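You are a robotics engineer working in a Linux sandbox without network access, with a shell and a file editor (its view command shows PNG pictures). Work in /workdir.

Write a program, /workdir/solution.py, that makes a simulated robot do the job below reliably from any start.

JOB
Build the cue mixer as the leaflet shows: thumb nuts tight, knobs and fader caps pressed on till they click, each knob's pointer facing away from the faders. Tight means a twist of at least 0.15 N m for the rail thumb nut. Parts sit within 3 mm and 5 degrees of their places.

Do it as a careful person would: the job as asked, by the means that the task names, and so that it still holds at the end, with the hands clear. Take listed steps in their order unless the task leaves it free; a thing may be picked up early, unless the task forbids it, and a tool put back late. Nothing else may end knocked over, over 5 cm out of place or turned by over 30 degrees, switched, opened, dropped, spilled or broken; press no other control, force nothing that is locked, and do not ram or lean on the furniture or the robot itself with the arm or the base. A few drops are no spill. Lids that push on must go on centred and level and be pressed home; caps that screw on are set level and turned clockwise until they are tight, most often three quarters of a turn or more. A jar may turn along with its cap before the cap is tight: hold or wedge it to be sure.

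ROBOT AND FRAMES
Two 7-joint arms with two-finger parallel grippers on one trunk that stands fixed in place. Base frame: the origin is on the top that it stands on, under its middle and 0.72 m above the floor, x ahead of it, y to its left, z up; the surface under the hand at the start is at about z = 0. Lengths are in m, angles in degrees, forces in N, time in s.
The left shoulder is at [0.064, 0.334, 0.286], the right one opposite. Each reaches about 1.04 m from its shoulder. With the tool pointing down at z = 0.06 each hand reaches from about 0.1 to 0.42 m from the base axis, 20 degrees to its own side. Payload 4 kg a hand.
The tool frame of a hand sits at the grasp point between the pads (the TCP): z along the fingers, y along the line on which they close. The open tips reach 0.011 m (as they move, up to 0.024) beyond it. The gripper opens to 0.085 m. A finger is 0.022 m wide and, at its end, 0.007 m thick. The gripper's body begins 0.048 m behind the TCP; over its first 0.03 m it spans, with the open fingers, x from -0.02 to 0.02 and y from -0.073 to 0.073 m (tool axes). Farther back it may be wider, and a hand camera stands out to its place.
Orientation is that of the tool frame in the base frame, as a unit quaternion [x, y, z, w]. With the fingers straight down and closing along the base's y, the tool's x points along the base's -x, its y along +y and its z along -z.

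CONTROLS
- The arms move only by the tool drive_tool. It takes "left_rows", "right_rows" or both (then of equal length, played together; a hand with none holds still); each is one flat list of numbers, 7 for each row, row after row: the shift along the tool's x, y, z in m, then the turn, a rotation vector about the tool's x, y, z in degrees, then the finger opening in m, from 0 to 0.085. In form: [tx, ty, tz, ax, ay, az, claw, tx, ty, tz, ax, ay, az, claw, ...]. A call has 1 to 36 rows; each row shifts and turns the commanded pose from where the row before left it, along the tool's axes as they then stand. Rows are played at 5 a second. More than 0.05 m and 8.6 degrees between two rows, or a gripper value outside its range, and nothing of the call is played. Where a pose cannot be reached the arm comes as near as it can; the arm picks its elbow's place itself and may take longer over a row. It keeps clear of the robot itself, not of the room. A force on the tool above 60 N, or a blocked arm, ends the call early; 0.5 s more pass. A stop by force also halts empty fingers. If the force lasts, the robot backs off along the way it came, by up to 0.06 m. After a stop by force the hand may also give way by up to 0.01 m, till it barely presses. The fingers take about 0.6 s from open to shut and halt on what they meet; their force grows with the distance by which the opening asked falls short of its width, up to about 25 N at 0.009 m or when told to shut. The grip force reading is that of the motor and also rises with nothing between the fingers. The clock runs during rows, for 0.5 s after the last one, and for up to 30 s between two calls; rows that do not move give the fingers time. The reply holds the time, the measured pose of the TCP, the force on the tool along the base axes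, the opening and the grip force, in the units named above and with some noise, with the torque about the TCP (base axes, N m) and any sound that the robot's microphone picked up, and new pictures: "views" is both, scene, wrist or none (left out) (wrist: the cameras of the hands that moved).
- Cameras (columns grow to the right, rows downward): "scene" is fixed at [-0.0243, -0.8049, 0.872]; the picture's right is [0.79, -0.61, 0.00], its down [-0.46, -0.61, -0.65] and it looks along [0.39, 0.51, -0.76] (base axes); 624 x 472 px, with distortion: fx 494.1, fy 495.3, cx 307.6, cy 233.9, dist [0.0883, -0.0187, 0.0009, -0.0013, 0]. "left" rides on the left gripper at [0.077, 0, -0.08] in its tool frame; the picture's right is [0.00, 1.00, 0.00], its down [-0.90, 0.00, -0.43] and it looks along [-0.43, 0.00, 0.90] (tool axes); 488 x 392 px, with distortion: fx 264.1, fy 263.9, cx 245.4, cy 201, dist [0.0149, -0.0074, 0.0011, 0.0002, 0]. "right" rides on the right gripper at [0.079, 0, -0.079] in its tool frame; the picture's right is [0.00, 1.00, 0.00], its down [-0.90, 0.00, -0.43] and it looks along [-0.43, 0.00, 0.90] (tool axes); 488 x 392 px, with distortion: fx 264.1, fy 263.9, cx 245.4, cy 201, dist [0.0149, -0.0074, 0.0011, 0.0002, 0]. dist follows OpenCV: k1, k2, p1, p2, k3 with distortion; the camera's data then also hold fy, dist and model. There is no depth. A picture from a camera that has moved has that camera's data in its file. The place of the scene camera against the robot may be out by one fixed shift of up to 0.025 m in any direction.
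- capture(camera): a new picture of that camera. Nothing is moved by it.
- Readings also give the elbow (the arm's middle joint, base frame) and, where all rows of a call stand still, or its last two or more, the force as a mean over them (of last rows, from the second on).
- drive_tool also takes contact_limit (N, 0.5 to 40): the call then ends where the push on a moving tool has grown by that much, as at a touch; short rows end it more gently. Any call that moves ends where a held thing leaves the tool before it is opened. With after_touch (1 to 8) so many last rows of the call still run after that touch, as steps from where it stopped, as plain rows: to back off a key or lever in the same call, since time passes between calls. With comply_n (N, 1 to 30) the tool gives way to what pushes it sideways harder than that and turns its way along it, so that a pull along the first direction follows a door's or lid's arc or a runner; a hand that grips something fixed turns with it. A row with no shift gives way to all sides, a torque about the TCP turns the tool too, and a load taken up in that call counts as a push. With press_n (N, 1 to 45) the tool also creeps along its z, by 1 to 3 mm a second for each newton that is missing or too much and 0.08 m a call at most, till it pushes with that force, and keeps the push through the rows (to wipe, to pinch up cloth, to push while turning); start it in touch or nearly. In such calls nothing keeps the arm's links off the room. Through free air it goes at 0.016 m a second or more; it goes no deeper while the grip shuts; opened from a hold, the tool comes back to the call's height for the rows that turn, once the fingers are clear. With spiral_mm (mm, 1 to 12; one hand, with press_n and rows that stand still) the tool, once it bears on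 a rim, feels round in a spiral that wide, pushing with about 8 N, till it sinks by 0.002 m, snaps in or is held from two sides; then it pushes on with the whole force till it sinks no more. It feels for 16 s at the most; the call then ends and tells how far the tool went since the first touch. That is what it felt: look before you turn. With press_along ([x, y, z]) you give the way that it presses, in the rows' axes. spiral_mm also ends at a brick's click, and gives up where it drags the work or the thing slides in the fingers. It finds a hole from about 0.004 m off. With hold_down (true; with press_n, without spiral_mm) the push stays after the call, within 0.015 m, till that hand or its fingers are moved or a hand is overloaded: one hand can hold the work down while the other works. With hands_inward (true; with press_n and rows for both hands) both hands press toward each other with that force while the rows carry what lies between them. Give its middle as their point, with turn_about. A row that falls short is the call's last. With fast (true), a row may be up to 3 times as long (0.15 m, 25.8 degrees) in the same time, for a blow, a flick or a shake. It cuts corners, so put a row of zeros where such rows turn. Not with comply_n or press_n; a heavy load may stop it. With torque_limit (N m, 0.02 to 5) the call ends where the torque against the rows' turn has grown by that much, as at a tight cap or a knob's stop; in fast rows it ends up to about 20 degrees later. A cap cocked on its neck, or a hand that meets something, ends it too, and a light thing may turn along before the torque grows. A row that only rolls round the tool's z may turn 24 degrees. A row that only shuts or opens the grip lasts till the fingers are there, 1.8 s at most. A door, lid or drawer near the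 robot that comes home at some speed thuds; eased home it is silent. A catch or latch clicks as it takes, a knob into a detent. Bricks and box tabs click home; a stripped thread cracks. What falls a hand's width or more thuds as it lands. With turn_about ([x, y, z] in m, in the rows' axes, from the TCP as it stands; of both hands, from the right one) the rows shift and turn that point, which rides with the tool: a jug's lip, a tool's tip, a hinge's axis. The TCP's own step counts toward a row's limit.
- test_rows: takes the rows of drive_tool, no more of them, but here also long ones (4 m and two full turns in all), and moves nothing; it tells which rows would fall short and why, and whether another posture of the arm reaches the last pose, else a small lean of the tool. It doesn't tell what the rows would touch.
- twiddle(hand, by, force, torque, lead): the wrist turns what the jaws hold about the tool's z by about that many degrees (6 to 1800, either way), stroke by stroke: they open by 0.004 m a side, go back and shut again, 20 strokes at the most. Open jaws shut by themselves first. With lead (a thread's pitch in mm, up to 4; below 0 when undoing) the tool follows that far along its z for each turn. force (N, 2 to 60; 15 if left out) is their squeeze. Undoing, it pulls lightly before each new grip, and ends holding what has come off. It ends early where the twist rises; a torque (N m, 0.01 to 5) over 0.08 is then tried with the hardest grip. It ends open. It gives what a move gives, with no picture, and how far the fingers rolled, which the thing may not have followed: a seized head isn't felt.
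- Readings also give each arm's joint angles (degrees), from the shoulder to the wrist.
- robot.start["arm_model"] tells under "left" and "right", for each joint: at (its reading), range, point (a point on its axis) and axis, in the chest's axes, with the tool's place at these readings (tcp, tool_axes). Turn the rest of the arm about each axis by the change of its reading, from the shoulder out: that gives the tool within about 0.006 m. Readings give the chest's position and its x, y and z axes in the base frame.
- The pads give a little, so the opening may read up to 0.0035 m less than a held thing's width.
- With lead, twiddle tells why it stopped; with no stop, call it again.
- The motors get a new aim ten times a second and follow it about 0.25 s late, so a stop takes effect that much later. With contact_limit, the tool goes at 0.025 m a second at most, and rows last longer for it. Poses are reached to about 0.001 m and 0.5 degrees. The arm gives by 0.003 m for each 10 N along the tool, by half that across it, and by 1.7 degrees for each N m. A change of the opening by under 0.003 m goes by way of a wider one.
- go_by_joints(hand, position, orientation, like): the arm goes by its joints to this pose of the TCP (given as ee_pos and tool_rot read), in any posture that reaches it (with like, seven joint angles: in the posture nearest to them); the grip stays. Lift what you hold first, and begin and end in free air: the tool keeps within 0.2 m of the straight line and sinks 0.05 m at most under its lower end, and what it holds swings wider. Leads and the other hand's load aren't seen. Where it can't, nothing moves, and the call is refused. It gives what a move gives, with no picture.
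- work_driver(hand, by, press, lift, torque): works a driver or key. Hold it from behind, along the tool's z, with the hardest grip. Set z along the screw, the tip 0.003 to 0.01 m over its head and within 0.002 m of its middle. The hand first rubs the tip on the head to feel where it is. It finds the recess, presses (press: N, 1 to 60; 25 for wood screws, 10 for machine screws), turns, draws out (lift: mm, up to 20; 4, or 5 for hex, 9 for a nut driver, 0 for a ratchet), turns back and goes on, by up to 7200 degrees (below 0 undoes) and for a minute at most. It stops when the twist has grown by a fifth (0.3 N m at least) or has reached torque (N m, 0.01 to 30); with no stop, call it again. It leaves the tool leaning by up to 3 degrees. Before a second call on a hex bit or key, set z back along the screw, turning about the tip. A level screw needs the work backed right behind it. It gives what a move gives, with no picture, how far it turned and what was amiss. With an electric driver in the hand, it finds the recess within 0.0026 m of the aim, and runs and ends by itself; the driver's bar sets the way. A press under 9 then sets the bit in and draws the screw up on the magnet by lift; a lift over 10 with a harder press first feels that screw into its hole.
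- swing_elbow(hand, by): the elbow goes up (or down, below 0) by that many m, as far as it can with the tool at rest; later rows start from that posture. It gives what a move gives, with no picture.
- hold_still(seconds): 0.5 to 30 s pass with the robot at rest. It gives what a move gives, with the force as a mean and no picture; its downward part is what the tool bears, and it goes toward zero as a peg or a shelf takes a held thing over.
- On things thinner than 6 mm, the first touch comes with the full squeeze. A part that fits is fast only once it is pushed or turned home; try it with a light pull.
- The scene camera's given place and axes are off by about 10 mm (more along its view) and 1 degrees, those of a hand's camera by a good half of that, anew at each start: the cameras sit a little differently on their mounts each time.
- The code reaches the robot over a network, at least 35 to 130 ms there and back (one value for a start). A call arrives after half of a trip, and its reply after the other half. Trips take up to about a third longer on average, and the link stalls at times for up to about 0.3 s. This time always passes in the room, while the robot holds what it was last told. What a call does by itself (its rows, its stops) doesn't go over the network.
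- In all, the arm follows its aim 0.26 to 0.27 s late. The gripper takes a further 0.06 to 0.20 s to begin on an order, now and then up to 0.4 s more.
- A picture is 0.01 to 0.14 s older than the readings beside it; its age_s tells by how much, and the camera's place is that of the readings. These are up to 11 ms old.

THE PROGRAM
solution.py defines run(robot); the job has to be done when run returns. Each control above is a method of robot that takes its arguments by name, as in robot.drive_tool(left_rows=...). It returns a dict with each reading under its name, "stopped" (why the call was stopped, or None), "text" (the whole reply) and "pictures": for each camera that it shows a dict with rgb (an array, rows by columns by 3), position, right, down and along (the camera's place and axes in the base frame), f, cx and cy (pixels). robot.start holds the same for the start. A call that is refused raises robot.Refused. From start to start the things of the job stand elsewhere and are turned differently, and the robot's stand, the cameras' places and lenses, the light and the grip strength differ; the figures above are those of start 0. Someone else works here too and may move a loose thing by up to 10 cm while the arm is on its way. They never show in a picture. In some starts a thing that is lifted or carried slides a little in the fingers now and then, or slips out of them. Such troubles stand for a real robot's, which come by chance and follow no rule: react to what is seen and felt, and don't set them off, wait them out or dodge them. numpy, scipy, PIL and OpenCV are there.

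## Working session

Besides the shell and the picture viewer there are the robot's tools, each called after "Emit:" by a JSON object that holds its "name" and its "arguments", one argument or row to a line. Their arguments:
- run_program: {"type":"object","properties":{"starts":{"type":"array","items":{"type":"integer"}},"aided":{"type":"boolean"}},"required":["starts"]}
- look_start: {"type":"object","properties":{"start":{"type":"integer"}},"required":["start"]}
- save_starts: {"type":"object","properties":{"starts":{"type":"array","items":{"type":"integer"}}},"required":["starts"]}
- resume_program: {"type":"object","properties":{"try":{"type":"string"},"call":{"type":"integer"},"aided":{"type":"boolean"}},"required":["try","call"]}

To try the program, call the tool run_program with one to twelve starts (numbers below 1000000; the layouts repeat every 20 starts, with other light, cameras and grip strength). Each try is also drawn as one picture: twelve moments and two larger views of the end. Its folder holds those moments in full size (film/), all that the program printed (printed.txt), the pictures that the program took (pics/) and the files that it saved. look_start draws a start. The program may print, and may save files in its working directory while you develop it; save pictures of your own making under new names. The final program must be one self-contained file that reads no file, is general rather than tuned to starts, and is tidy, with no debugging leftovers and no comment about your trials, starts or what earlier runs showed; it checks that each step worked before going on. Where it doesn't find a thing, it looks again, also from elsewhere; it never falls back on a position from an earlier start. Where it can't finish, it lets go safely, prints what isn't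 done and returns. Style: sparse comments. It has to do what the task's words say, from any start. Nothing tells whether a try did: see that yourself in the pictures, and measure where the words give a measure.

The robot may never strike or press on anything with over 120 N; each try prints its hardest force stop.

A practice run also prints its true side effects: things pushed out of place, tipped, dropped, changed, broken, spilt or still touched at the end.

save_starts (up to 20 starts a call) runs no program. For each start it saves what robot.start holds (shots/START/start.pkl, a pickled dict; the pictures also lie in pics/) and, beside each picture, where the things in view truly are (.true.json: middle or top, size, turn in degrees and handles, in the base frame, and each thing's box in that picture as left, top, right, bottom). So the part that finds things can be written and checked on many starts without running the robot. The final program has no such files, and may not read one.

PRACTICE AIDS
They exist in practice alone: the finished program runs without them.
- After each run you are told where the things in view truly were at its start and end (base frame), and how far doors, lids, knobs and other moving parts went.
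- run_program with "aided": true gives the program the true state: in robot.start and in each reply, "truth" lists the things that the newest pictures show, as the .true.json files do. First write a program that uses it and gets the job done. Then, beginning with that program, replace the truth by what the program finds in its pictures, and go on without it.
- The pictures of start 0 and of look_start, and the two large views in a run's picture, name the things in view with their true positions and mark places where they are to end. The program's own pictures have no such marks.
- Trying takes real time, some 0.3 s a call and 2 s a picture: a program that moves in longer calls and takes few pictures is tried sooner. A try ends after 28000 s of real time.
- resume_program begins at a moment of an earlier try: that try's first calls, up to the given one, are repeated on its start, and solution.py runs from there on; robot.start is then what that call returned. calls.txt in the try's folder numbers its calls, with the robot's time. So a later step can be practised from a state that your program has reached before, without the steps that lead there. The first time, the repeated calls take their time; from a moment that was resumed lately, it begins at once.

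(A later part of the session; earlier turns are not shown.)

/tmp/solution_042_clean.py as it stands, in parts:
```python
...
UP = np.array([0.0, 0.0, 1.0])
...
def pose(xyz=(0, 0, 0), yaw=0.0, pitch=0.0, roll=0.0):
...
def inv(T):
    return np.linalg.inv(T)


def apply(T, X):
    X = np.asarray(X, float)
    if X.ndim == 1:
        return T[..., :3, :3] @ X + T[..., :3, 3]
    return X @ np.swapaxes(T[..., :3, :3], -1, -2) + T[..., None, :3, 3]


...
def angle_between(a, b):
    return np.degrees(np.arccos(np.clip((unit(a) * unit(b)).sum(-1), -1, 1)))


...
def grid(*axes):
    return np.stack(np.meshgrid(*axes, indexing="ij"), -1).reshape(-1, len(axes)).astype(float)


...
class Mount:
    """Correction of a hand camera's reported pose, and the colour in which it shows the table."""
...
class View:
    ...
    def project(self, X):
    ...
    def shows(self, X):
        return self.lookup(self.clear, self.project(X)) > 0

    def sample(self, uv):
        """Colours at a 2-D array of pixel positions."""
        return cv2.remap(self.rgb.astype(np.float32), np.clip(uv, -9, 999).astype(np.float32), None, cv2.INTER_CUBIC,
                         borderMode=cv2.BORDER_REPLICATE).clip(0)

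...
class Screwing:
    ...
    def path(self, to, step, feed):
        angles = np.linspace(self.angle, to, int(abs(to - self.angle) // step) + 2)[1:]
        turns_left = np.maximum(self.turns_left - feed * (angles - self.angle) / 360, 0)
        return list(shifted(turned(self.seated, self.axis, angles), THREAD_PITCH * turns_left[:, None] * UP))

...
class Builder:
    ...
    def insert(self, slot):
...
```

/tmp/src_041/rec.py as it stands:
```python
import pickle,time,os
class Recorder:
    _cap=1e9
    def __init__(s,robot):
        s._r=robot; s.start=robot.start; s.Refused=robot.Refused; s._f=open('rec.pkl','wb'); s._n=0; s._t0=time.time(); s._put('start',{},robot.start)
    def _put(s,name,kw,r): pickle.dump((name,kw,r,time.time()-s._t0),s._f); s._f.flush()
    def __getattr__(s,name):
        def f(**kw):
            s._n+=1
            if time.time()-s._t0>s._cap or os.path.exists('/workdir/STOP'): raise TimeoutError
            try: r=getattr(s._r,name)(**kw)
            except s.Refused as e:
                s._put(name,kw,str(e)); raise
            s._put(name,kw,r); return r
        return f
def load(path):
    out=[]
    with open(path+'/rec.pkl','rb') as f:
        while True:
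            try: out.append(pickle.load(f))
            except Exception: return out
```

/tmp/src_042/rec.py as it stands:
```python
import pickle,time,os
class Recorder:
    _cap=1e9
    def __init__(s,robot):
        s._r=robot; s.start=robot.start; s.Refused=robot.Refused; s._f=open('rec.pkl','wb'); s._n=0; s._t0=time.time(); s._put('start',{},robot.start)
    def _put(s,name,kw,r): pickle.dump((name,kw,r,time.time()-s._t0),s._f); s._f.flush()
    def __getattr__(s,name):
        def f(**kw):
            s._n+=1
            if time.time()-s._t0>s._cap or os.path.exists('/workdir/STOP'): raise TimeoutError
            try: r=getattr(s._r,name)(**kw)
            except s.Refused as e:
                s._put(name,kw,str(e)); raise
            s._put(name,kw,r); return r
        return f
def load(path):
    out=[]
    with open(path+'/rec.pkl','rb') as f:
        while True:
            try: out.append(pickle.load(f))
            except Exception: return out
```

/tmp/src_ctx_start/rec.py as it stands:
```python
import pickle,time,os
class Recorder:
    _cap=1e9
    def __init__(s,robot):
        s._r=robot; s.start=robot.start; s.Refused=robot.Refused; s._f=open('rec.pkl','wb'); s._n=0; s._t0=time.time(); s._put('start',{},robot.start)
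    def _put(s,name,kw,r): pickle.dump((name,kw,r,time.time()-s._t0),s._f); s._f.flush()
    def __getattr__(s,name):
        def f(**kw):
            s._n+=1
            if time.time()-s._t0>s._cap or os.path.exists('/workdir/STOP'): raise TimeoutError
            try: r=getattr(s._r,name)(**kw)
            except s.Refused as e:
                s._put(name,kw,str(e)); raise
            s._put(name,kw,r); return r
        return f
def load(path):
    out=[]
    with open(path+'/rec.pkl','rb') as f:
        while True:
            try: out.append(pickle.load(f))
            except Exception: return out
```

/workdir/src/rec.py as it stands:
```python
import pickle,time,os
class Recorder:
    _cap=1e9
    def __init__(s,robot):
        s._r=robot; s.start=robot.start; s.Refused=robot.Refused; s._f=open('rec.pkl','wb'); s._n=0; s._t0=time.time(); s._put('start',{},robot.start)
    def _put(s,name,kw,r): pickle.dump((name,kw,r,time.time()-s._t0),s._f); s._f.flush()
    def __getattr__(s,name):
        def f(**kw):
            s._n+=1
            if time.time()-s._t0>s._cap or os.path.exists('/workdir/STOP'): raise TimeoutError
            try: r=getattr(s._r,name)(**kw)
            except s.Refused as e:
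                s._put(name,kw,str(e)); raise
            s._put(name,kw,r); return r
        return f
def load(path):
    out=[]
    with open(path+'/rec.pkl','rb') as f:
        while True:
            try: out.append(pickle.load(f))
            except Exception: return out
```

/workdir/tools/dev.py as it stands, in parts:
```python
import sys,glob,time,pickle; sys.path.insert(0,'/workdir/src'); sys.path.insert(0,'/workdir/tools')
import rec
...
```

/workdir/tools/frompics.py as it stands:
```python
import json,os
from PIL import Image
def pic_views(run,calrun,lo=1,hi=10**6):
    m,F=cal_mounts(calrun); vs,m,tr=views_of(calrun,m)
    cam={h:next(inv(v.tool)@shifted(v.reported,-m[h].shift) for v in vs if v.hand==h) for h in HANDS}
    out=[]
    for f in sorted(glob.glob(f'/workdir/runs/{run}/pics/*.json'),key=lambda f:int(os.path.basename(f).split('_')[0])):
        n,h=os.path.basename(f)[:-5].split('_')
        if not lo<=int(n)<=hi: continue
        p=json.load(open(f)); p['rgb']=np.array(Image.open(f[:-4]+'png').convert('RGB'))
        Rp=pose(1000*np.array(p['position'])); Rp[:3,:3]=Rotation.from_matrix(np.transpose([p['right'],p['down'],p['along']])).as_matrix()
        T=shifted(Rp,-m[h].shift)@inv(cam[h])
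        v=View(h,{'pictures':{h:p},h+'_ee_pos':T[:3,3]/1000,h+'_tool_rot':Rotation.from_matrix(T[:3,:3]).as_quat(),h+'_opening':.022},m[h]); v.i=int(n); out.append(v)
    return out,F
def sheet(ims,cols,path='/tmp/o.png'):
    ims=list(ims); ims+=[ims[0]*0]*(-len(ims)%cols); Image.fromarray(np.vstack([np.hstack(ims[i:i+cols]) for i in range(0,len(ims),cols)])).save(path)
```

```bash
cd /workdir && cat > /tmp/v42.py <<'E'
import sys; sys.path.insert(0,'/workdir/tools')
from dev import *
exec(open('/workdir/tools/frompics.py').read())
FR={140:(533,-90,-79),142:(309,-336,0),149:(417,-285,177),151:(304,296,-112),152:(327,300,-90),153:(337,-227,51),154:(344,-254,66),155:(262,-90,-15),156:(298,-239,-86.4),157:(576,312,-89),158:(460,342,-4),159:(240,-117,179)}
def last(s,n):
    out=[]
    for f in sorted(glob.glob(f'/workdir/runs/042_start{s}/pics/*.json'),key=lambda f:int(os.path.basename(f).split('_')[0]))[-n:]:
        h=os.path.basename(f)[:-5].split('_')[1]; p=json.load(open(f)); p['rgb']=np.array(Image.open(f[:-4]+'png').convert('RGB'))
        Rp=pose(1000*np.array(p['position'])); Rp[:3,:3]=Rotation.from_matrix(np.transpose([p['right'],p['down'],p['along']])).as_matrix()
        cam=pose([78,0,-80]); cam[:3,:3]=Rotation.from_matrix(np.transpose([[0,1,0],[-.9,0,-.43],[-.43,0,.9]])).as_matrix(); T=Rp@inv(cam)
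        out.append(View(h,{'pictures':{h:p},h+'_ee_pos':T[:3,3]/1000,h+'_tool_rot':Rotation.from_matrix(T[:3,:3]).as_quat(),h+'_opening':.03},Mount()))
    return out
ims=[]
for s,(x,y,a) in FR.items():
    F=pose([x,y,0],a); V=last(s,3); G=apply(F,grid(np.arange(-120,121,20),np.arange(-90,91,20),[45]))
    v=max(V,key=lambda v:v.shows(G).mean()-angle_between(v.eye-F[:3,3],UP)/400)
    u,w=np.meshgrid(np.linspace(-145,145,470),np.linspace(118,-118,382)); X=apply(F,np.stack([u,w,u*0+45],-1).reshape(-1,3)).reshape(382,470,3)
    im=np.ascontiguousarray(v.sample(v.project(X)).clip(0,255).astype(np.uint8)); cv2.putText(im,str(s),(3,18),0,.6,(255,0,255),2); ims.append(im)
sheet(ims,4)
E
python3 /tmp/v42.py
```

```text
(no output)
```

View /tmp/o.png

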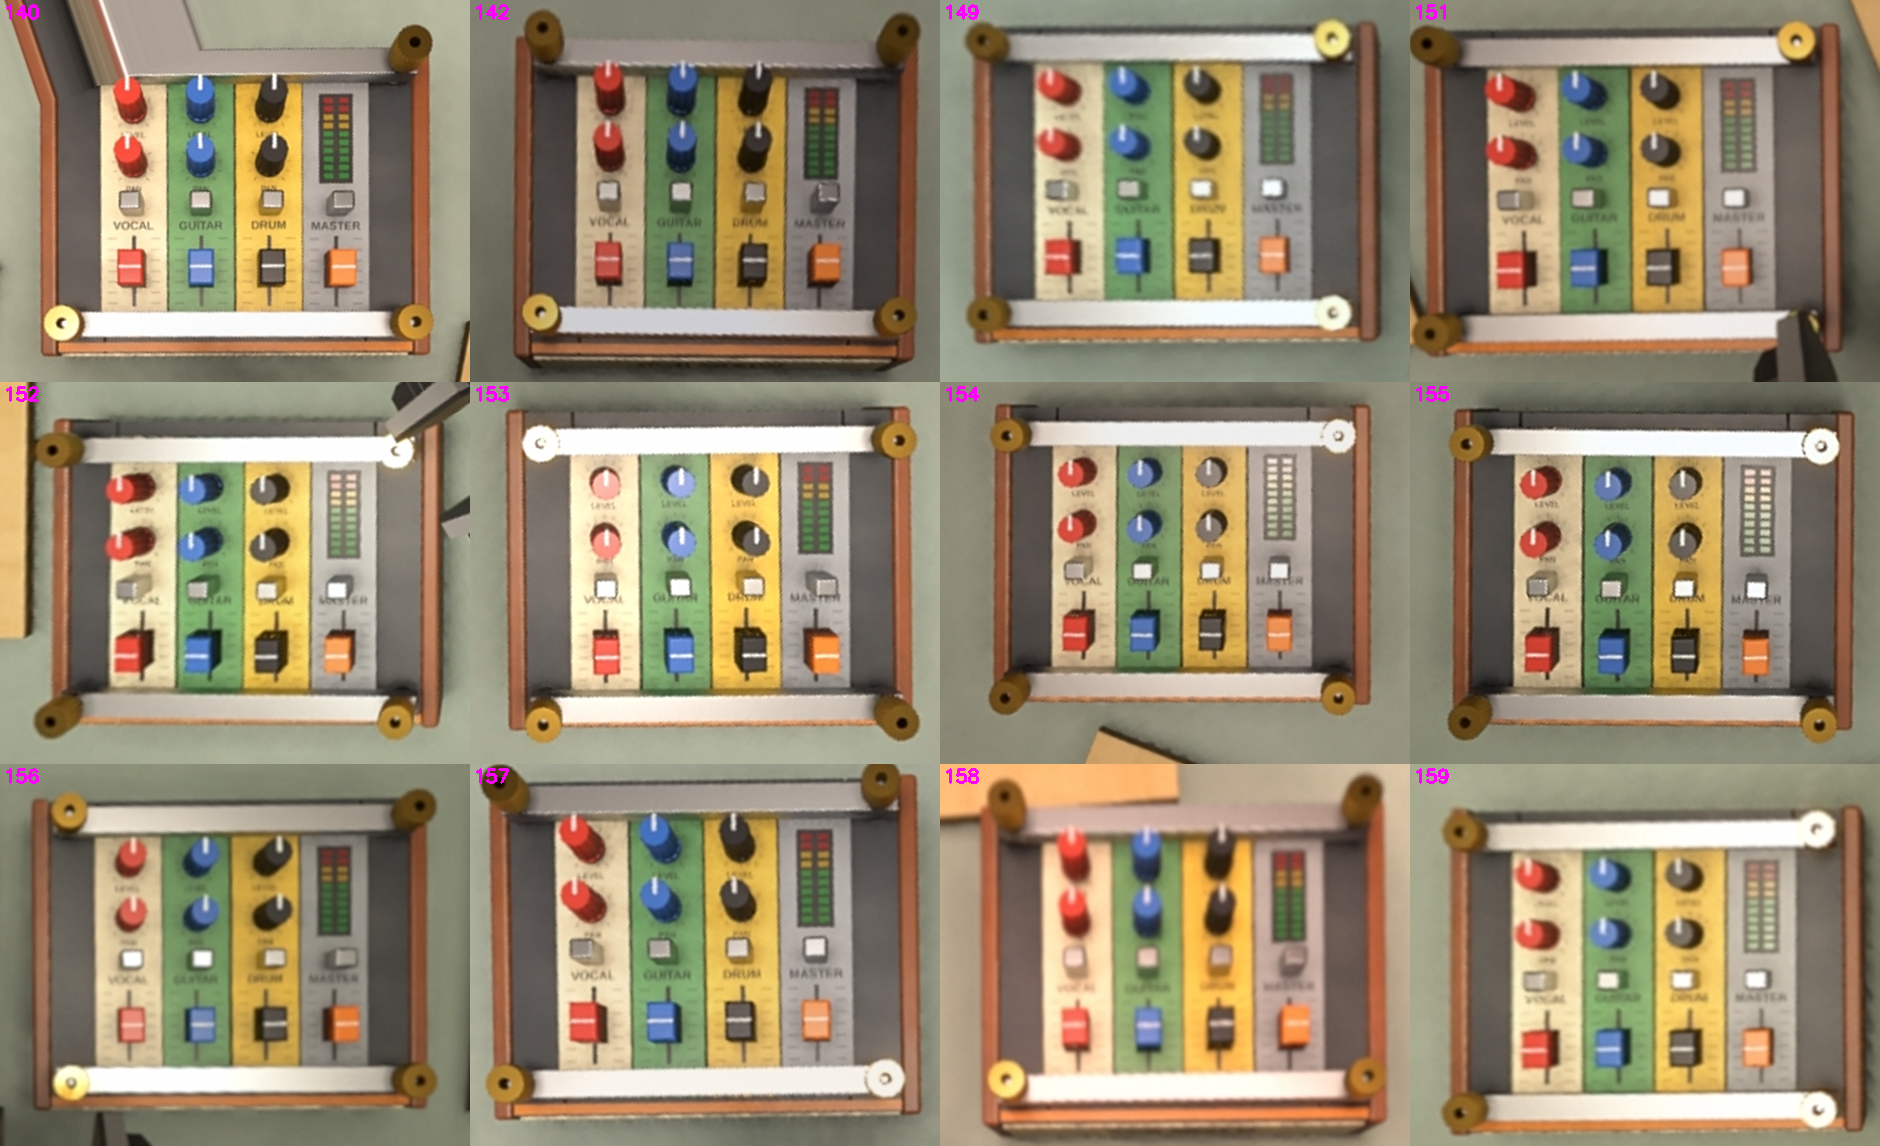

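View /workdir/runs/042_start153/film.png

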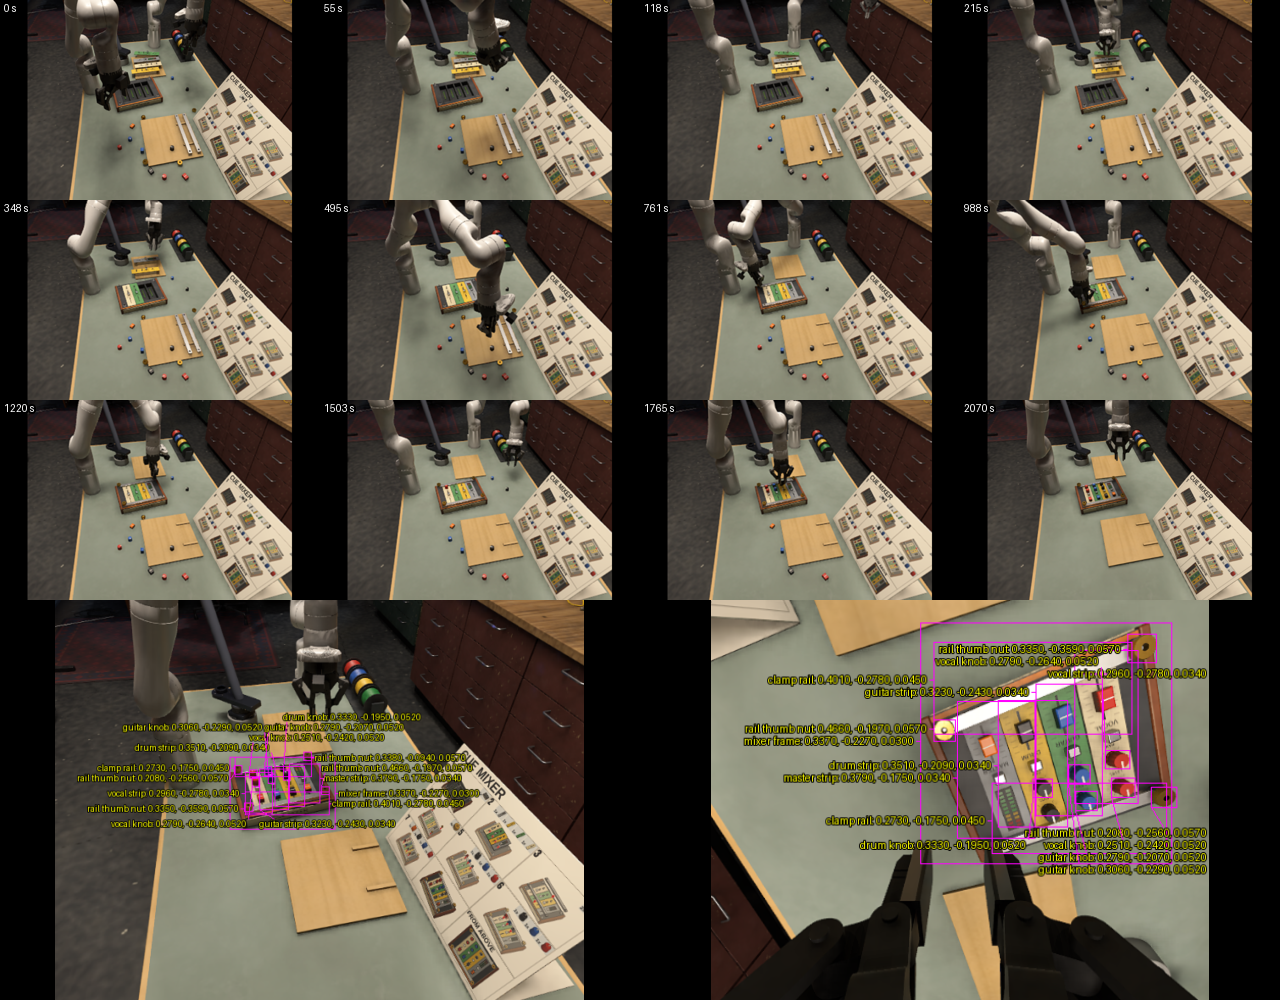

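```bash
cd /workdir && cmp solution.py /tmp/solution_042_clean.py && echo same; ls runs/042_start153 runs/042_start153/film; tail -3 runs/042_start153/calls.txt | cut -c1-200; grep -n "#" solution.py | grep -v -- "-----" | cut -c1-150; grep -n -i "trial\|debug\|\bstart [0-9]\|earlier run\|print(" solution.py | cut -c1-150; awk 'length>130' solution.py | wc -l
```

```text
same
runs/042_start153:
calls.txt
film
film.png
pics
printed.txt
solution.py

runs/042_start153/film:
00_0s.png
01_55s.png
02_118s.png
03_215s.png
04_348s.png
05_495s.png
06_761s.png
07_988s.png
08_1220s.png
09_1503s.png
10_1765s.png
11_2070s.png
821 2066.1 s drive_tool
822 2069.6 s go_by_joints
823 2070.3 s drive_tool
526:# Log of red over green, of blue over green and of green, each less the table's.
2115:                        # It was fitted and shows nowhere else: go on, and report it at the end.
2088:                print(f"Trying again: {setback}")
2128:        print(f"Stopped: {setback}")
2143:    print("Not done: " + "; ".join(left) if left else "The mixer is built.")
0
```

Emit:
{"name": "run_program", "arguments": {
  "starts": [141,143,144,145,146,147,148,150,162,173,176,179],
  "aided": false
}}

```text
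start 141: the program ran to its end; ended at 1850 s after 759 calls; force stops 0; side effects: none; picture: runs/043_start141/film.png
truly, at the start (base frame, m): mixer frame middle [0.352, -0.207, 0.03], turned -42.0 degrees; vocal strip middle [0.208, 0.033, 0.031], turned -45.0 degrees; guitar strip middle [0.04, 0.177, 0.027], turned -114.0 degrees; drum strip middle [0.256, -0.016, 0.031], turned -45.0 degrees; master strip middle [0.16, 0.081, 0.031], turned -45.0 degrees; clamp rail middle [0.664, -0.333, 0.021], turned -45.0 degrees; clamp rail middle [0.692, -0.305, 0.021], turned -45.0 degrees; rail thumb nut middle [0.497, -0.547, 0.008], turned 19.0 degrees; rail thumb nut middle [0.527, -0.468, 0.011], turned 128.0 degrees; rail thumb nut middle [0.454, -0.477, 0.008], turned 5.0 degrees; rail thumb nut middle [0.565, -0.411, 0.017], turned -77.0 degrees; vocal knob middle [0.565, -0.204, 0.009], turned -111.0 degrees; guitar knob middle [0.521, -0.397, 0.018], turned -133.0 degrees; drum knob middle [0.515, -0.282, 0.009], turned -144.0 degrees; vocal knob middle [0.539, -0.117, 0.009], turned 37.0 degrees; guitar knob middle [0.562, -0.566, 0.009], turned 81.0 degrees
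truly, at the end (base frame, m): mixer frame middle [0.351, -0.207, 0.03], turned -42.0 degrees; vocal strip middle [0.302, -0.163, 0.034], turned -42.0 degrees; guitar strip middle [0.334, -0.193, 0.034], turned -42.0 degrees; drum strip middle [0.368, -0.222, 0.034], turned -42.0 degrees; master strip middle [0.4, -0.251, 0.034], turned -42.0 degrees; clamp rail middle [0.406, -0.146, 0.045], turned -42.0 degrees; clamp rail middle [0.296, -0.268, 0.045], turned -42.0 degrees; rail thumb nut middle [0.374, -0.338, 0.057], turned 23.0 degrees; rail thumb nut middle [0.483, -0.216, 0.057], turned -126.0 degrees; rail thumb nut middle [0.219, -0.198, 0.057], turned 30.0 degrees; rail thumb nut middle [0.329, -0.077, 0.057], turned -49.0 degrees; vocal knob middle [0.317, -0.147, 0.052], turned -42.0 degrees; guitar knob middle [0.349, -0.176, 0.052], turned -41.0 degrees; drum knob middle [0.383, -0.205, 0.052], turned -42.0 degrees; vocal knob middle [0.34, -0.121, 0.052], turned -42.0 degrees; guitar knob middle [0.373, -0.15, 0.052], turned -42.0 degrees
The mixer is built.

start 143: the program ran to its end; ended at 1872 s after 779 calls; force stops 0; side effects: none; picture: runs/043_start143/film.png
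truly, at the start (base frame, m): mixer frame middle [0.212, -0.022, 0.03], turned -5.0 degrees; vocal strip middle [0.37, 0.276, 0.031], turned -90.0 degrees; guitar strip middle [0.324, 0.474, 0.028], turned -123.0 degrees; drum strip middle [0.37, 0.208, 0.031], turned -90.0 degrees; master strip middle [0.37, 0.344, 0.031], turned -90.0 degrees; clamp rail middle [0.434, -0.305, 0.021], turned -90.0 degrees; clamp rail middle [0.474, -0.305, 0.021], turned -90.0 degrees; rail thumb nut middle [0.256, -0.51, 0.008], turned 52.0 degrees; rail thumb nut middle [0.257, -0.443, 0.01], turned -170.0 degrees; rail thumb nut middle [0.53, 0.028, 0.008], turned -5.0 degrees; rail thumb nut middle [0.208, -0.317, 0.008], turned 5.0 degrees; vocal knob middle [0.32, -0.179, 0.018], turned 35.0 degrees; guitar knob middle [0.279, -0.384, 0.018], turned 102.0 degrees; drum knob middle [0.552, 0.082, 0.009], turned -147.0 degrees; vocal knob middle [0.469, 0.008, 0.009], turned 170.0 degrees; guitar knob middle [0.596, -0.027, 0.009], turned -46.0 degrees
truly, at the end (base frame, m): mixer frame middle [0.212, -0.022, 0.03], turned -5.0 degrees; vocal strip middle [0.147, -0.015, 0.034], turned -5.0 degrees; guitar strip middle [0.19, -0.02, 0.034], turned -6.0 degrees; drum strip middle [0.234, -0.023, 0.034], turned -6.0 degrees; master strip middle [0.278, -0.029, 0.034], turned -5.0 degrees; clamp rail middle [0.22, 0.06, 0.045], turned -6.0 degrees; clamp rail middle [0.205, -0.103, 0.045], turned -6.0 degrees; rail thumb nut middle [0.308, -0.113, 0.057], turned 114.0 degrees; rail thumb nut middle [0.101, -0.093, 0.057], turned 147.0 degrees; rail thumb nut middle [0.323, 0.05, 0.057], turned -25.0 degrees; rail thumb nut middle [0.116, 0.07, 0.057], turned -22.0 degrees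; vocal knob middle [0.149, 0.007, 0.052], turned -4.0 degrees; guitar knob middle [0.193, 0.002, 0.052], turned -5.0 degrees; drum knob middle [0.24, 0.033, 0.052], turned -5.0 degrees; vocal knob middle [0.152, 0.042, 0.052], turned -5.0 degrees; guitar knob middle [0.196, 0.037, 0.052], turned -6.0 degrees
The mixer is built.

start 144: the program ran to its end; ended at 3683 s after 1626 calls; force stops 0; side effects: none; picture: runs/043_start144/film.png
truly, at the start (base frame, m): mixer frame middle [0.31, 0.312, 0.03], turned -87.0 degrees; vocal strip middle [0.351, 0.609, 0.031], turned -79.0 degrees; guitar strip middle [0.428, 0.755, 0.031], turned 70.0 degrees; drum strip middle [0.329, 0.529, 0.031], turned 92.0 degrees; master strip middle [0.544, 0.5, 0.022], turned -32.0 degrees; clamp rail middle [0.434, -0.005, 0.021], turned -90.0 degrees; clamp rail middle [0.474, -0.005, 0.021], turned -90.0 degrees; rail thumb nut middle [0.388, 0.143, 0.008], turned 130.0 degrees; rail thumb nut middle [0.339, -0.192, 0.008], turned 70.0 degrees; rail thumb nut middle [0.144, 0.047, 0.008], turned -70.0 degrees; rail thumb nut middle [0.256, 0.142, 0.011], turned 4.0 degrees; vocal knob middle [0.452, 0.214, 0.009], turned -85.0 degrees; guitar knob middle [0.273, -0.101, 0.018], turned -76.0 degrees; drum knob middle [0.346, -0.06, 0.018], turned -153.0 degrees; vocal knob middle [0.246, -0.162, 0.009], turned -35.0 degrees; guitar knob middle [0.61, 0.24, 0.009], turned 174.0 degrees
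truly, at the end (base frame, m): mixer frame middle [0.309, 0.312, 0.03], turned -87.0 degrees; vocal strip middle [0.305, 0.379, 0.034], turned -87.0 degrees; guitar strip middle [0.308, 0.334, 0.034], turned -87.0 degrees; drum strip middle [0.31, 0.29, 0.034], turned -87.0 degrees; master strip middle [0.312, 0.247, 0.034], turned -87.0 degrees; clamp rail middle [0.391, 0.317, 0.045], turned -87.0 degrees; clamp rail middle [0.227, 0.308, 0.045], turned -87.0 degrees; rail thumb nut middle [0.385, 0.421, 0.057], turned 168.0 degrees; rail thumb nut middle [0.397, 0.213, 0.057], turned 70.0 degrees; rail thumb nut middle [0.221, 0.411, 0.057], turned -158.0 degrees; rail thumb nut middle [0.233, 0.204, 0.057], turned -81.0 degrees; vocal knob middle [0.362, 0.382, 0.052], turned -87.0 degrees; guitar knob middle [0.33, 0.336, 0.052], turned -87.0 degrees; drum knob middle [0.332, 0.291, 0.052], turned -88.0 degrees; vocal knob middle [0.327, 0.38, 0.052], turned -87.0 degrees; guitar knob middle [0.365, 0.338, 0.052], turned -85.0 degrees
Trying again: the thumb nut slipped out
Trying again: the thumb nut slipped out
Trying again: the thumb nut slipped out
Trying again: the knob slipped out
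Trying again: there is no room to grip the fader cap
Trying again: there is no room to grip the fader cap
Trying again: there is no room to grip the fader cap
Trying again: there is no room to grip the fader cap
Trying again: there is no room to grip the fader cap
Trying again: there is no room to grip the fader cap
Trying again: there is no room to grip the fader cap
Trying again: there is no room to grip the fader cap
Trying again: there is no room to grip the fader cap
Trying again: there is no room to grip the fader cap
Trying again: there is no room to grip the fader cap
Trying again: there is no room to grip the fader cap
Trying again: there is no room to grip the fader cap
Trying again: there is no room to grip the fader cap
Trying again: there is no room to grip the fader cap
Trying again: there is no room to grip the fader cap
Stopped: there is no room to grip the fader cap
Not done: blue fader cap at (-22, -47); black fader cap at (22, -47); orange fader cap at (66, -47)

start 145: the program ran to its end; ended at 2545 s after 963 calls; force stops 0; side effects: none; picture: runs/043_start145/film.png
truly, at the start (base frame, m): mixer frame middle [0.243, 0.317, 0.03], turned 79.0 degrees; vocal strip middle [0.252, 0.633, 0.029], turned -73.0 degrees; guitar strip middle [0.371, 0.794, 0.027], turned 7.0 degrees; drum strip middle [0.37, 0.508, 0.031], turned -90.0 degrees; master strip middle [0.469, 0.65, 0.031], turned -80.0 degrees; clamp rail middle [0.434, -0.005, 0.021], turned -90.0 degrees; clamp rail middle [0.474, -0.005, 0.021], turned -90.0 degrees; rail thumb nut middle [0.427, 0.183, 0.008], turned 95.0 degrees; rail thumb nut middle [0.289, -0.091, 0.017], turned -175.0 degrees; rail thumb nut middle [0.313, -0.222, 0.008],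 turned 60.0 degrees; rail thumb nut middle [0.21, 0.126, 0.008], turned -113.0 degrees; vocal knob middle [0.541, 0.183, 0.009], turned -126.0 degrees; guitar knob middle [0.527, 0.287, 0.009], turned -142.0 degrees; drum knob middle [0.45, 0.432, 0.009], turned -74.0 degrees; vocal knob middle [0.499, 0.19, 0.009], turned 111.0 degrees; guitar knob middle [0.196, -0.028, 0.009], turned 81.0 degrees
truly, at the end (base frame, m): mixer frame middle [0.287, 0.318, 0.03], turned 80.0 degrees; vocal strip middle [0.275, 0.254, 0.034], turned 80.0 degrees; guitar strip middle [0.283, 0.297, 0.034], turned 80.0 degrees; drum strip middle [0.291, 0.34, 0.034], turned 80.0 degrees; master strip middle [0.298, 0.384, 0.034], turned 80.0 degrees; clamp rail middle [0.206, 0.334, 0.045], turned -100.0 degrees; clamp rail middle [0.367, 0.304, 0.045], turned -101.0 degrees; rail thumb nut middle [0.224, 0.435, 0.057], turned -100.0 degrees; rail thumb nut middle [0.386, 0.406, 0.057], turned 130.0 degrees; rail thumb nut middle [0.187, 0.231, 0.057], turned -142.0 degrees; vocal knob middle [0.253, 0.258, 0.052], turned 80.0 degrees; guitar knob middle [0.261, 0.301, 0.052], turned 80.0 degrees; drum knob middle [0.234, 0.35, 0.052], turned 82.0 degrees; vocal knob middle [0.219, 0.264, 0.052], turned 80.0 degrees; guitar knob middle [0.227, 0.307, 0.052], turned 80.0 degrees; drum knob middle [0.269, 0.344, 0.052], turned 80.0 degrees
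Trying again: the strip slipped out
Trying again: the rail slipped out
Trying again: the thumb nut slipped out
Trying again: the knob slipped out
The mixer is built.

start 146: the program ran to its end; ended at 1800 s after 743 calls; force stops 0; side effects: none; picture: runs/043_start146/film.png
truly, at the start (base frame, m): mixer frame middle [0.43, 0.33, 0.03], turned 178.0 degrees; vocal strip middle [0.37, 0.576, 0.031], turned -90.0 degrees; guitar strip middle [0.257, 0.785, 0.022], turned 164.0 degrees; drum strip middle [0.37, 0.508, 0.031], turned -90.0 degrees; master strip middle [0.37, 0.644, 0.031], turned -90.0 degrees; clamp rail middle [0.434, -0.005, 0.021], turned -90.0 degrees; clamp rail middle [0.474, -0.005, 0.021], turned -90.0 degrees; rail thumb nut middle [0.557, 0.174, 0.008], turned -6.0 degrees; rail thumb nut middle [0.595, 0.27, 0.008], turned -170.0 degrees; rail thumb nut middle [0.312, 0.195, 0.008], turned -177.0 degrees; rail thumb nut middle [0.41, -0.196, 0.008], turned -9.0 degrees; guitar knob middle [0.147, 0.228, 0.009], turned 63.0 degrees; drum knob middle [0.427, 0.175, 0.009], turned 10.0 degrees; vocal knob middle [0.276, -0.041, 0.018], turned 142.0 degrees; guitar knob middle [0.237, 0.134, 0.009], turned 146.0 degrees; drum knob middle [0.303, -0.167, 0.009], turned -150.0 degrees
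truly, at the end (base frame, m): mixer frame middle [0.429, 0.329, 0.03], turned 178.0 degrees; vocal strip middle [0.495, 0.327, 0.034], turned 178.0 degrees; guitar strip middle [0.452, 0.329, 0.034], turned 178.0 degrees; drum strip middle [0.408, 0.33, 0.034], turned 178.0 degrees; master strip middle [0.363, 0.331, 0.034], turned 179.0 degrees; clamp rail middle [0.426, 0.247, 0.045], turned -2.0 degrees; clamp rail middle [0.431, 0.412, 0.045], turned -2.0 degrees; rail thumb nut middle [0.323, 0.25, 0.057], turned -9.0 degrees; rail thumb nut middle [0.531, 0.245, 0.057], turned 156.0 degrees; rail thumb nut middle [0.536, 0.409, 0.057], turned 87.0 degrees; rail thumb nut middle [0.328, 0.414, 0.057], turned 47.0 degrees; vocal knob middle [0.493, 0.27, 0.052], turned 178.0 degrees; guitar knob middle [0.45, 0.272, 0.052], turned 178.0 degrees; drum knob middle [0.406, 0.273, 0.052], turned 179.0 degrees; vocal knob middle [0.494, 0.305, 0.052], turned 179.0 degrees; guitar knob middle [0.451, 0.307, 0.052], turned 178.0 degrees
The mixer is built.

start 147: the program ran to its end; ended at 1986 s after 765 calls; force stops 0; side effects: none; picture: runs/043_start147/film.png
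truly, at the start (base frame, m): mixer frame middle [0.319, 0.318, 0.03], turned -91.0 degrees; vocal strip middle [0.37, 0.604, 0.031], turned -76.0 degrees; guitar strip middle [0.267, 0.718, 0.031], turned 104.0 degrees; drum strip middle [0.386, 0.538, 0.031], turned -76.0 degrees; master strip middle [0.354, 0.67, 0.031], turned -76.0 degrees; clamp rail middle [0.428, -0.008, 0.021], turned -90.0 degrees; clamp rail middle [0.468, -0.008, 0.021], turned -90.0 degrees; rail thumb nut middle [0.559, 0.203, 0.008], turned -30.0 degrees; rail thumb nut middle [0.465, -0.173, 0.008], turned 67.0 degrees; rail thumb nut middle [0.291, -0.048, 0.017], turned 153.0 degrees; rail thumb nut middle [0.178, -0.01, 0.008], turned -5.0 degrees; guitar knob middle [0.567, 0.138, 0.009], turned 77.0 degrees; drum knob middle [0.293, 0.138, 0.009], turned -6.0 degrees; vocal knob middle [0.281, -0.103, 0.018], turned -90.0 degrees; guitar knob middle [0.222, -0.214, 0.009], turned 22.0 degrees; drum knob middle [0.502, 0.408, 0.009], turned -175.0 degrees
truly, at the end (base frame, m): mixer frame middle [0.318, 0.318, 0.03], turned -90.0 degrees; vocal strip middle [0.319, 0.383, 0.034], turned -90.0 degrees; guitar strip middle [0.318, 0.339, 0.034], turned -90.0 degrees; drum strip middle [0.319, 0.295, 0.034], turned -90.0 degrees; master strip middle [0.318, 0.251, 0.034], turned -90.0 degrees; clamp rail middle [0.401, 0.316, 0.045], turned -90.0 degrees; clamp rail middle [0.237, 0.319, 0.045], turned -90.0 degrees; rail thumb nut middle [0.401, 0.421, 0.057], turned -31.0 degrees; rail thumb nut middle [0.236, 0.214, 0.057], turned -4.0 degrees; rail thumb nut middle [0.4, 0.213, 0.057], turned 176.0 degrees; rail thumb nut middle [0.237, 0.422, 0.057], turned 59.0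 degrees; vocal knob middle [0.376, 0.383, 0.052], turned -91.0 degrees; guitar knob middle [0.375, 0.339, 0.052], turned -91.0 degrees; drum knob middle [0.341, 0.295, 0.052], turned -91.0 degrees; vocal knob middle [0.341, 0.383, 0.052], turned -90.0 degrees; guitar knob middle [0.34, 0.339, 0.052], turned -90.0 degrees
Trying again: the knob slipped out
The mixer is built.

start 148: the program ran to its end; ended at 3030 s after 1185 calls; force stops 0; side effects: cm nut0 on the floor; picture: runs/043_start148/film.png
truly, at the start (base frame, m): mixer frame middle [0.266, 0.316, 0.03], turned -1.0 degrees; vocal strip middle [0.252, 0.561, 0.029], turned -72.0 degrees; guitar strip middle [0.34, 0.757, 0.03], turned 128.0 degrees; drum strip middle [0.56, 0.46, 0.022], turned 19.0 degrees; master strip middle [0.37, 0.644, 0.031], turned -90.0 degrees; clamp rail middle [0.434, -0.005, 0.021], turned -90.0 degrees; clamp rail middle [0.474, -0.005, 0.021], turned -90.0 degrees; rail thumb nut middle [0.152, 0.177, 0.008], turned 12.0 degrees; rail thumb nut middle [0.248, -0.232, 0.008], turned -33.0 degrees; rail thumb nut middle [0.418, 0.168, 0.008], turned 159.0 degrees; rail thumb nut middle [0.173, 0.054, 0.008], turned 98.0 degrees; vocal knob middle [0.332, -0.145, 0.009], turned -180.0 degrees; guitar knob middle [0.531, 0.289, 0.009], turned 52.0 degrees; drum knob middle [0.503, 0.162, 0.009], turned -42.0 degrees; vocal knob middle [0.38, -0.183, 0.009], turned -160.0 degrees; guitar knob middle [0.128, -0.111, 0.009], turned -95.0 degrees
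truly, at the end (base frame, m): mixer frame middle [0.311, 0.316, 0.03], turned 0.0 degrees; vocal strip middle [0.245, 0.316, 0.034], turned 0.0 degrees; guitar strip middle [0.289, 0.315, 0.034], turned 0.0 degrees; drum strip middle [0.333, 0.315, 0.034], turned -1.0 degrees; master strip middle [0.377, 0.315, 0.034], turned 0.0 degrees; clamp rail middle [0.312, 0.397, 0.045], turned 0.0 degrees; clamp rail middle [0.311, 0.233, 0.046], turned -1.0 degrees; rail thumb nut middle [0.207, 0.234, 0.057], turned -18.0 degrees; rail thumb nut middle [0.208, 0.398, 0.057], turned 102.0 degrees; rail thumb nut middle [0.416, 0.397, 0.057], turned 160.0 degrees; vocal knob middle [0.332, -0.145, 0.009], turned -180.0 degrees; guitar knob middle [0.531, 0.289, 0.009], turned 52.0 degrees; drum knob middle [0.503, 0.162, 0.009], turned -42.0 degrees; vocal knob middle [0.38, -0.183, 0.009], turned -160.0 degrees; guitar knob middle [0.128, -0.111, 0.009], turned -95.0 degrees; drum knob middle [0.47, 0.371, 0.009], turned -35.0 degrees
Trying again: the thumb nut did not run down
Stopped: no brass thumb nut was found
Not done: brass thumb nut at (104, -82); red knob at (-66, 57); blue knob at (-22, 57); black knob at (22, 57); red knob at (-66, 22); blue knob at (-22, 22); black knob at (22, 22); red fader cap at (-66, -47); blue fader cap at (-22, -47); black fader cap at (22, -47); orange fader cap at (66, -47)

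start 150: the program ran to its end; ended at 2016 s after 789 calls; force stops 0; side effects: none; picture: runs/043_start150/film.png
truly, at the start (base frame, m): mixer frame middle [0.35, -0.215, 0.03], turned -129.0 degrees; vocal strip middle [0.208, 0.033, 0.031], turned -45.0 degrees; guitar strip middle [0.088, 0.139, 0.031], turned -33.0 degrees; drum strip middle [0.256, -0.016, 0.031], turned -45.0 degrees; master strip middle [0.16, 0.081, 0.031], turned -45.0 degrees; clamp rail middle [0.664, -0.333, 0.021], turned -45.0 degrees; clamp rail middle [0.692, -0.305, 0.021], turned -45.0 degrees; rail thumb nut middle [0.508, 0.019, 0.008], turned 69.0 degrees; rail thumb nut middle [0.635, -0.376, 0.017], turned 53.0 degrees; rail thumb nut middle [0.425, -0.454, 0.008], turned -39.0 degrees; rail thumb nut middle [0.648, -0.582, 0.008], turned -36.0 degrees; vocal knob middle [0.528, -0.139, 0.009], turned -146.0 degrees; guitar knob middle [0.415, -0.387, 0.009], turned -100.0 degrees; drum knob middle [0.698, -0.497, 0.009], turned 44.0 degrees; vocal knob middle [0.505, -0.069, 0.009], turned -95.0 degrees; guitar knob middle [0.476, -0.433, 0.009], turned -20.0 degrees
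truly, at the end (base frame, m): mixer frame middle [0.349, -0.215, 0.03], turned -129.0 degrees; vocal strip middle [0.39, -0.163, 0.034], turned -129.0 degrees; guitar strip middle [0.363, -0.198, 0.034], turned -129.0 degrees; drum strip middle [0.335, -0.232, 0.034], turned -128.0 degrees; master strip middle [0.308, -0.267, 0.034], turned -129.0 degrees; clamp rail middle [0.414, -0.266, 0.045], turned 51.0 degrees; clamp rail middle [0.286, -0.164, 0.045], turned 51.0 degrees; rail thumb nut middle [0.478, -0.185, 0.057], turned 44.0 degrees; rail thumb nut middle [0.35, -0.083, 0.057], turned 68.0 degrees; rail thumb nut middle [0.349, -0.348, 0.057], turned -49.0 degrees; rail thumb nut middle [0.22, -0.245, 0.057], turned 62.0 degrees; vocal knob middle [0.435, -0.199, 0.052], turned -128.0 degrees; guitar knob middle [0.407, -0.233, 0.052], turned -128.0 degrees; drum knob middle [0.353, -0.246, 0.052], turned -128.0 degrees; vocal knob middle [0.408, -0.177, 0.052], turned -129.0 degrees; guitar knob middle [0.38, -0.212, 0.052], turned -128.0 degrees
The mixer is built.

start 162: the program ran to its end; ended at 2310 s after 903 calls; force stops 0; side effects: none; picture: runs/043_start162/film.png
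truly, at the start (base frame, m): mixer frame middle [0.31, -0.336, 0.03], turned 0.0 degrees; vocal strip middle [0.37, -0.024, 0.031], turned -90.0 degrees; guitar strip middle [0.282, 0.218, 0.022], turned 141.0 degrees; drum strip middle [0.589, -0.284, 0.022], turned 114.0 degrees; master strip middle [0.294, -0.119, 0.031], turned -76.0 degrees; clamp rail middle [0.434, -0.605, 0.021], turned -90.0 degrees; clamp rail middle [0.474, -0.605, 0.021], turned -90.0 degrees; rail thumb nut middle [0.242, -0.467, 0.008], turned 80.0 degrees; rail thumb nut middle [0.335, -0.834, 0.008], turned -89.0 degrees; rail thumb nut middle [0.141, -0.749, 0.008], turned -54.0 degrees; rail thumb nut middle [0.323, -0.746, 0.008], turned -92.0 degrees; vocal knob middle [0.286, -0.641, 0.018], turned 100.0 degrees; guitar knob middle [0.179, -0.588, 0.009], turned -40.0 degrees; drum knob middle [0.327, -0.454, 0.009], turned 16.0 degrees; vocal knob middle [0.287, -0.496, 0.018], turned -146.0 degrees; guitar knob middle [0.515, -0.381, 0.009], turned -77.0 degrees
truly, at the end (base frame, m): mixer frame middle [0.31, -0.336, 0.03], turned 0.0 degrees; vocal strip middle [0.244, -0.335, 0.034], turned -1.0 degrees; guitar strip middle [0.287, -0.335, 0.034], turned -1.0 degrees; drum strip middle [0.332, -0.336, 0.034], turned 0.0 degrees; master strip middle [0.376, -0.337, 0.034], turned -1.0 degrees; clamp rail middle [0.311, -0.253, 0.045], turned -1.0 degrees; clamp rail middle [0.31, -0.418, 0.045], turned -1.0 degrees; rail thumb nut middle [0.207, -0.253, 0.057], turned 33.0 degrees; rail thumb nut middle [0.415, -0.255, 0.057], turned -29.0 degrees; rail thumb nut middle [0.413, -0.419, 0.057], turned -12.0 degrees; rail thumb nut middle [0.205, -0.417, 0.057],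 turned -53.0 degrees; vocal knob middle [0.244, -0.313, 0.052], turned 0.0 degrees; guitar knob middle [0.288, -0.313, 0.052], turned -1.0 degrees; drum knob middle [0.332, -0.314, 0.052], turned -1.0 degrees; vocal knob middle [0.245, -0.278, 0.052], turned 0.0 degrees; guitar knob middle [0.288, -0.278, 0.052], turned 0.0 degrees
Trying again: the strip slipped out
Trying again: the rail slipped out
Trying again: the fingers did not get down to the part
Trying again: the fingers did not get down to the part
The mixer is built.

start 173: the program ran to its end; ended at 2088 s after 837 calls; force stops 0; side effects: none; picture: runs/043_start173/film.png
truly, at the start (base frame, m): mixer frame middle [0.307, -0.227, 0.03], turned 52.0 degrees; vocal strip middle [0.208, 0.032, 0.031], turned -45.0 degrees; guitar strip middle [0.112, 0.151, 0.031], turned 119.0 degrees; drum strip middle [0.23, -0.029, 0.031], turned 135.0 degrees; master strip middle [0.16, 0.081, 0.031], turned -45.0 degrees; clamp rail middle [0.664, -0.333, 0.021], turned -45.0 degrees; clamp rail middle [0.692, -0.305, 0.021], turned -45.0 degrees; rail thumb nut middle [0.642, -0.16, 0.008], turned 65.0 degrees; rail thumb nut middle [0.603, -0.546, 0.009], turned 62.0 degrees; rail thumb nut middle [0.725, -0.47, 0.008], turned 159.0 degrees; rail thumb nut middle [0.448, -0.35, 0.011], turned 46.0 degrees; vocal knob middle [0.464, -0.55, 0.009], turned -30.0 degrees; guitar knob middle [0.401, 0.025, 0.009], turned 176.0 degrees; drum knob middle [0.665, -0.431, 0.018], turned 120.0 degrees; vocal knob middle [0.702, -0.556, 0.009], turned 132.0 degrees; guitar knob middle [0.474, -0.49, 0.009], turned -115.0 degrees
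truly, at the end (base frame, m): mixer frame middle [0.336, -0.227, 0.03], turned 51.0 degrees; vocal strip middle [0.295, -0.278, 0.034], turned 51.0 degrees; guitar strip middle [0.323, -0.244, 0.034], turned 51.0 degrees; drum strip middle [0.35, -0.209, 0.034], turned 51.0 degrees; master strip middle [0.378, -0.175, 0.034], turned 51.0 degrees; clamp rail middle [0.272, -0.175, 0.045], turned 51.0 degrees; clamp rail middle [0.401, -0.278, 0.045], turned 51.0 degrees; rail thumb nut middle [0.207, -0.256, 0.057], turned 14.0 degrees; rail thumb nut middle [0.335, -0.359, 0.057], turned 39.0 degrees; rail thumb nut middle [0.338, -0.094, 0.057], turned -160.0 degrees; rail thumb nut middle [0.465, -0.197, 0.057], turned 174.0 degrees; vocal knob middle [0.251, -0.242, 0.052], turned 51.0 degrees; guitar knob middle [0.278, -0.208, 0.052], turned 50.0 degrees; drum knob middle [0.333, -0.195, 0.052], turned 51.0 degrees; vocal knob middle [0.278, -0.264, 0.052], turned 51.0 degrees; guitar knob middle [0.305, -0.23, 0.052], turned 51.0 degrees
Trying again: the strip slipped out
Trying again: the strip slipped out
The mixer is built.

start 176: the program ran to its end; ended at 2606 s after 993 calls; force stops 0; side effects: cm level0 on the floor; picture: runs/043_start176/film.png
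truly, at the start (base frame, m): mixer frame middle [0.268, -0.239, 0.03], turned -86.0 degrees; vocal strip middle [0.508, -0.236, 0.022], turned -45.0 degrees; guitar strip middle [0.327, 0.231, 0.028], turned -46.0 degrees; drum strip middle [0.382, -0.049, 0.031], turned 88.0 degrees; master strip middle [0.182, 0.025, 0.021], turned 177.0 degrees; clamp rail middle [0.384, -0.555, 0.021], turned -90.0 degrees; clamp rail middle [0.424, -0.555, 0.021], turned -90.0 degrees; rail thumb nut middle [0.315, -0.58, 0.017], turned -142.0 degrees; rail thumb nut middle [0.391, -0.725, 0.008], turned -82.0 degrees; rail thumb nut middle [0.116, -0.481, 0.008], turned -147.0 degrees; rail thumb nut middle [0.139, -0.424, 0.008], turned -49.0 degrees; vocal knob middle [0.261, -0.805, 0.009], turned -165.0 degrees; guitar knob middle [0.459, -0.398, 0.009], turned 172.0 degrees; drum knob middle [0.218, -0.517, 0.018], turned 144.0 degrees; vocal knob middle [0.263, -0.538, 0.018], turned -20.0 degrees; guitar knob middle [0.28, -0.643, 0.018], turned -15.0 degrees
truly, at the end (base frame, m): mixer frame middle [0.297, -0.239, 0.03], turned -86.0 degrees; vocal strip middle [0.293, -0.173, 0.034], turned -86.0 degrees; guitar strip middle [0.296, -0.217, 0.034], turned -86.0 degrees; drum strip middle [0.298, -0.261, 0.034], turned -86.0 degrees; master strip middle [0.3, -0.305, 0.034], turned -86.0 degrees; clamp rail middle [0.378, -0.233, 0.045], turned -86.0 degrees; clamp rail middle [0.215, -0.244, 0.045], turned -87.0 degrees; rail thumb nut middle [0.385, -0.337, 0.057], turned -149.0 degrees; rail thumb nut middle [0.221, -0.347, 0.057], turned -41.0 degrees; rail thumb nut middle [0.208, -0.14, 0.057], turned -95.0 degrees; rail thumb nut middle [0.372, -0.13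, 0.057], turned 47.0 degrees; guitar knob middle [0.353, -0.214, 0.052], turned -86.0 degrees; drum knob middle [0.355, -0.257, 0.052], turned -89.0 degrees; vocal knob middle [0.35, -0.17, 0.052], turned -86.0 degrees; guitar knob middle [0.28, -0.643, 0.018], turned -15.0 degrees; drum knob middle [0.099, -0.7, 0.009], turned 37.0 degrees
Trying again: the thumb nut slipped out
Trying again: the knob slipped out
Stopped: no red knob was found
Not done: red knob at (-66, 22); blue knob at (-22, 22); black knob at (22, 22); red fader cap at (-66, -47); blue fader cap at (-22, -47); black fader cap at (22, -47); orange fader cap at (66, -47)

start 179: the program ran to its end; ended at 2105 s after 813 calls; force stops 0; side effects: none; picture: runs/043_start179/film.png
truly, at the start (base frame, m): mixer frame middle [0.217, -0.135, 0.03], turned 179.0 degrees; vocal strip middle [0.533, -0.069, 0.022], turned 86.0 degrees; guitar strip middle [0.445, 0.401, 0.022], turned -79.0 degrees; drum strip middle [0.26, 0.157, 0.03], turned -90.0 degrees; master strip middle [0.37, 0.244, 0.031], turned -90.0 degrees; clamp rail middle [0.434, -0.405, 0.021], turned -90.0 degrees; clamp rail middle [0.474, -0.405, 0.021], turned -90.0 degrees; rail thumb nut middle [0.184, -0.557, 0.008], turned 114.0 degrees; rail thumb nut middle [0.459, -0.57, 0.008], turned -95.0 degrees; rail thumb nut middle [0.341, -0.586, 0.008], turned 3.0 degrees; rail thumb nut middle [0.24, -0.468, 0.009], turned 35.0 degrees; vocal knob middle [0.134, -0.37, 0.009], turned 149.0 degrees; guitar knob middle [0.222, -0.308, 0.009], turned -87.0 degrees; drum knob middle [0.406, -0.169, 0.009], turned 84.0 degrees; vocal knob middle [0.197, -0.419, 0.009], turned -93.0 degrees; guitar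 knob middle [0.287, -0.426, 0.018], turned -93.0 degrees
truly, at the end (base frame, m): mixer frame middle [0.241, -0.118, 0.03], turned 179.0 degrees; vocal strip middle [0.307, -0.12, 0.034], turned 179.0 degrees; guitar strip middle [0.264, -0.118, 0.034], turned 179.0 degrees; drum strip middle [0.22, -0.118, 0.034], turned 179.0 degrees; master strip middle [0.175, -0.117, 0.034], turned 179.0 degrees; clamp rail middle [0.24, -0.201, 0.045], turned -1.0 degrees; clamp rail middle [0.243, -0.037, 0.045], turned -1.0 degrees; rail thumb nut middle [0.347, -0.038, 0.057], turned -172.0 degrees; rail thumb nut middle [0.139, -0.035, 0.057], turned -2.0 degrees; rail thumb nut middle [0.136, -0.198, 0.057], turned 84.0 degrees; rail thumb nut middle [0.344, -0.202, 0.057], turned 94.0 degrees; vocal knob middle [0.306, -0.177, 0.052], turned 179.0 degrees; guitar knob middle [0.263, -0.14, 0.052], turned 179.0 degrees; drum knob middle [0.219, -0.14, 0.052], turned 180.0 degrees; vocal knob middle [0.306, -0.142, 0.052], turned 178.0 degrees; guitar knob middle [0.263, -0.175, 0.052], turned 179.0 degrees
The mixer is built.
```

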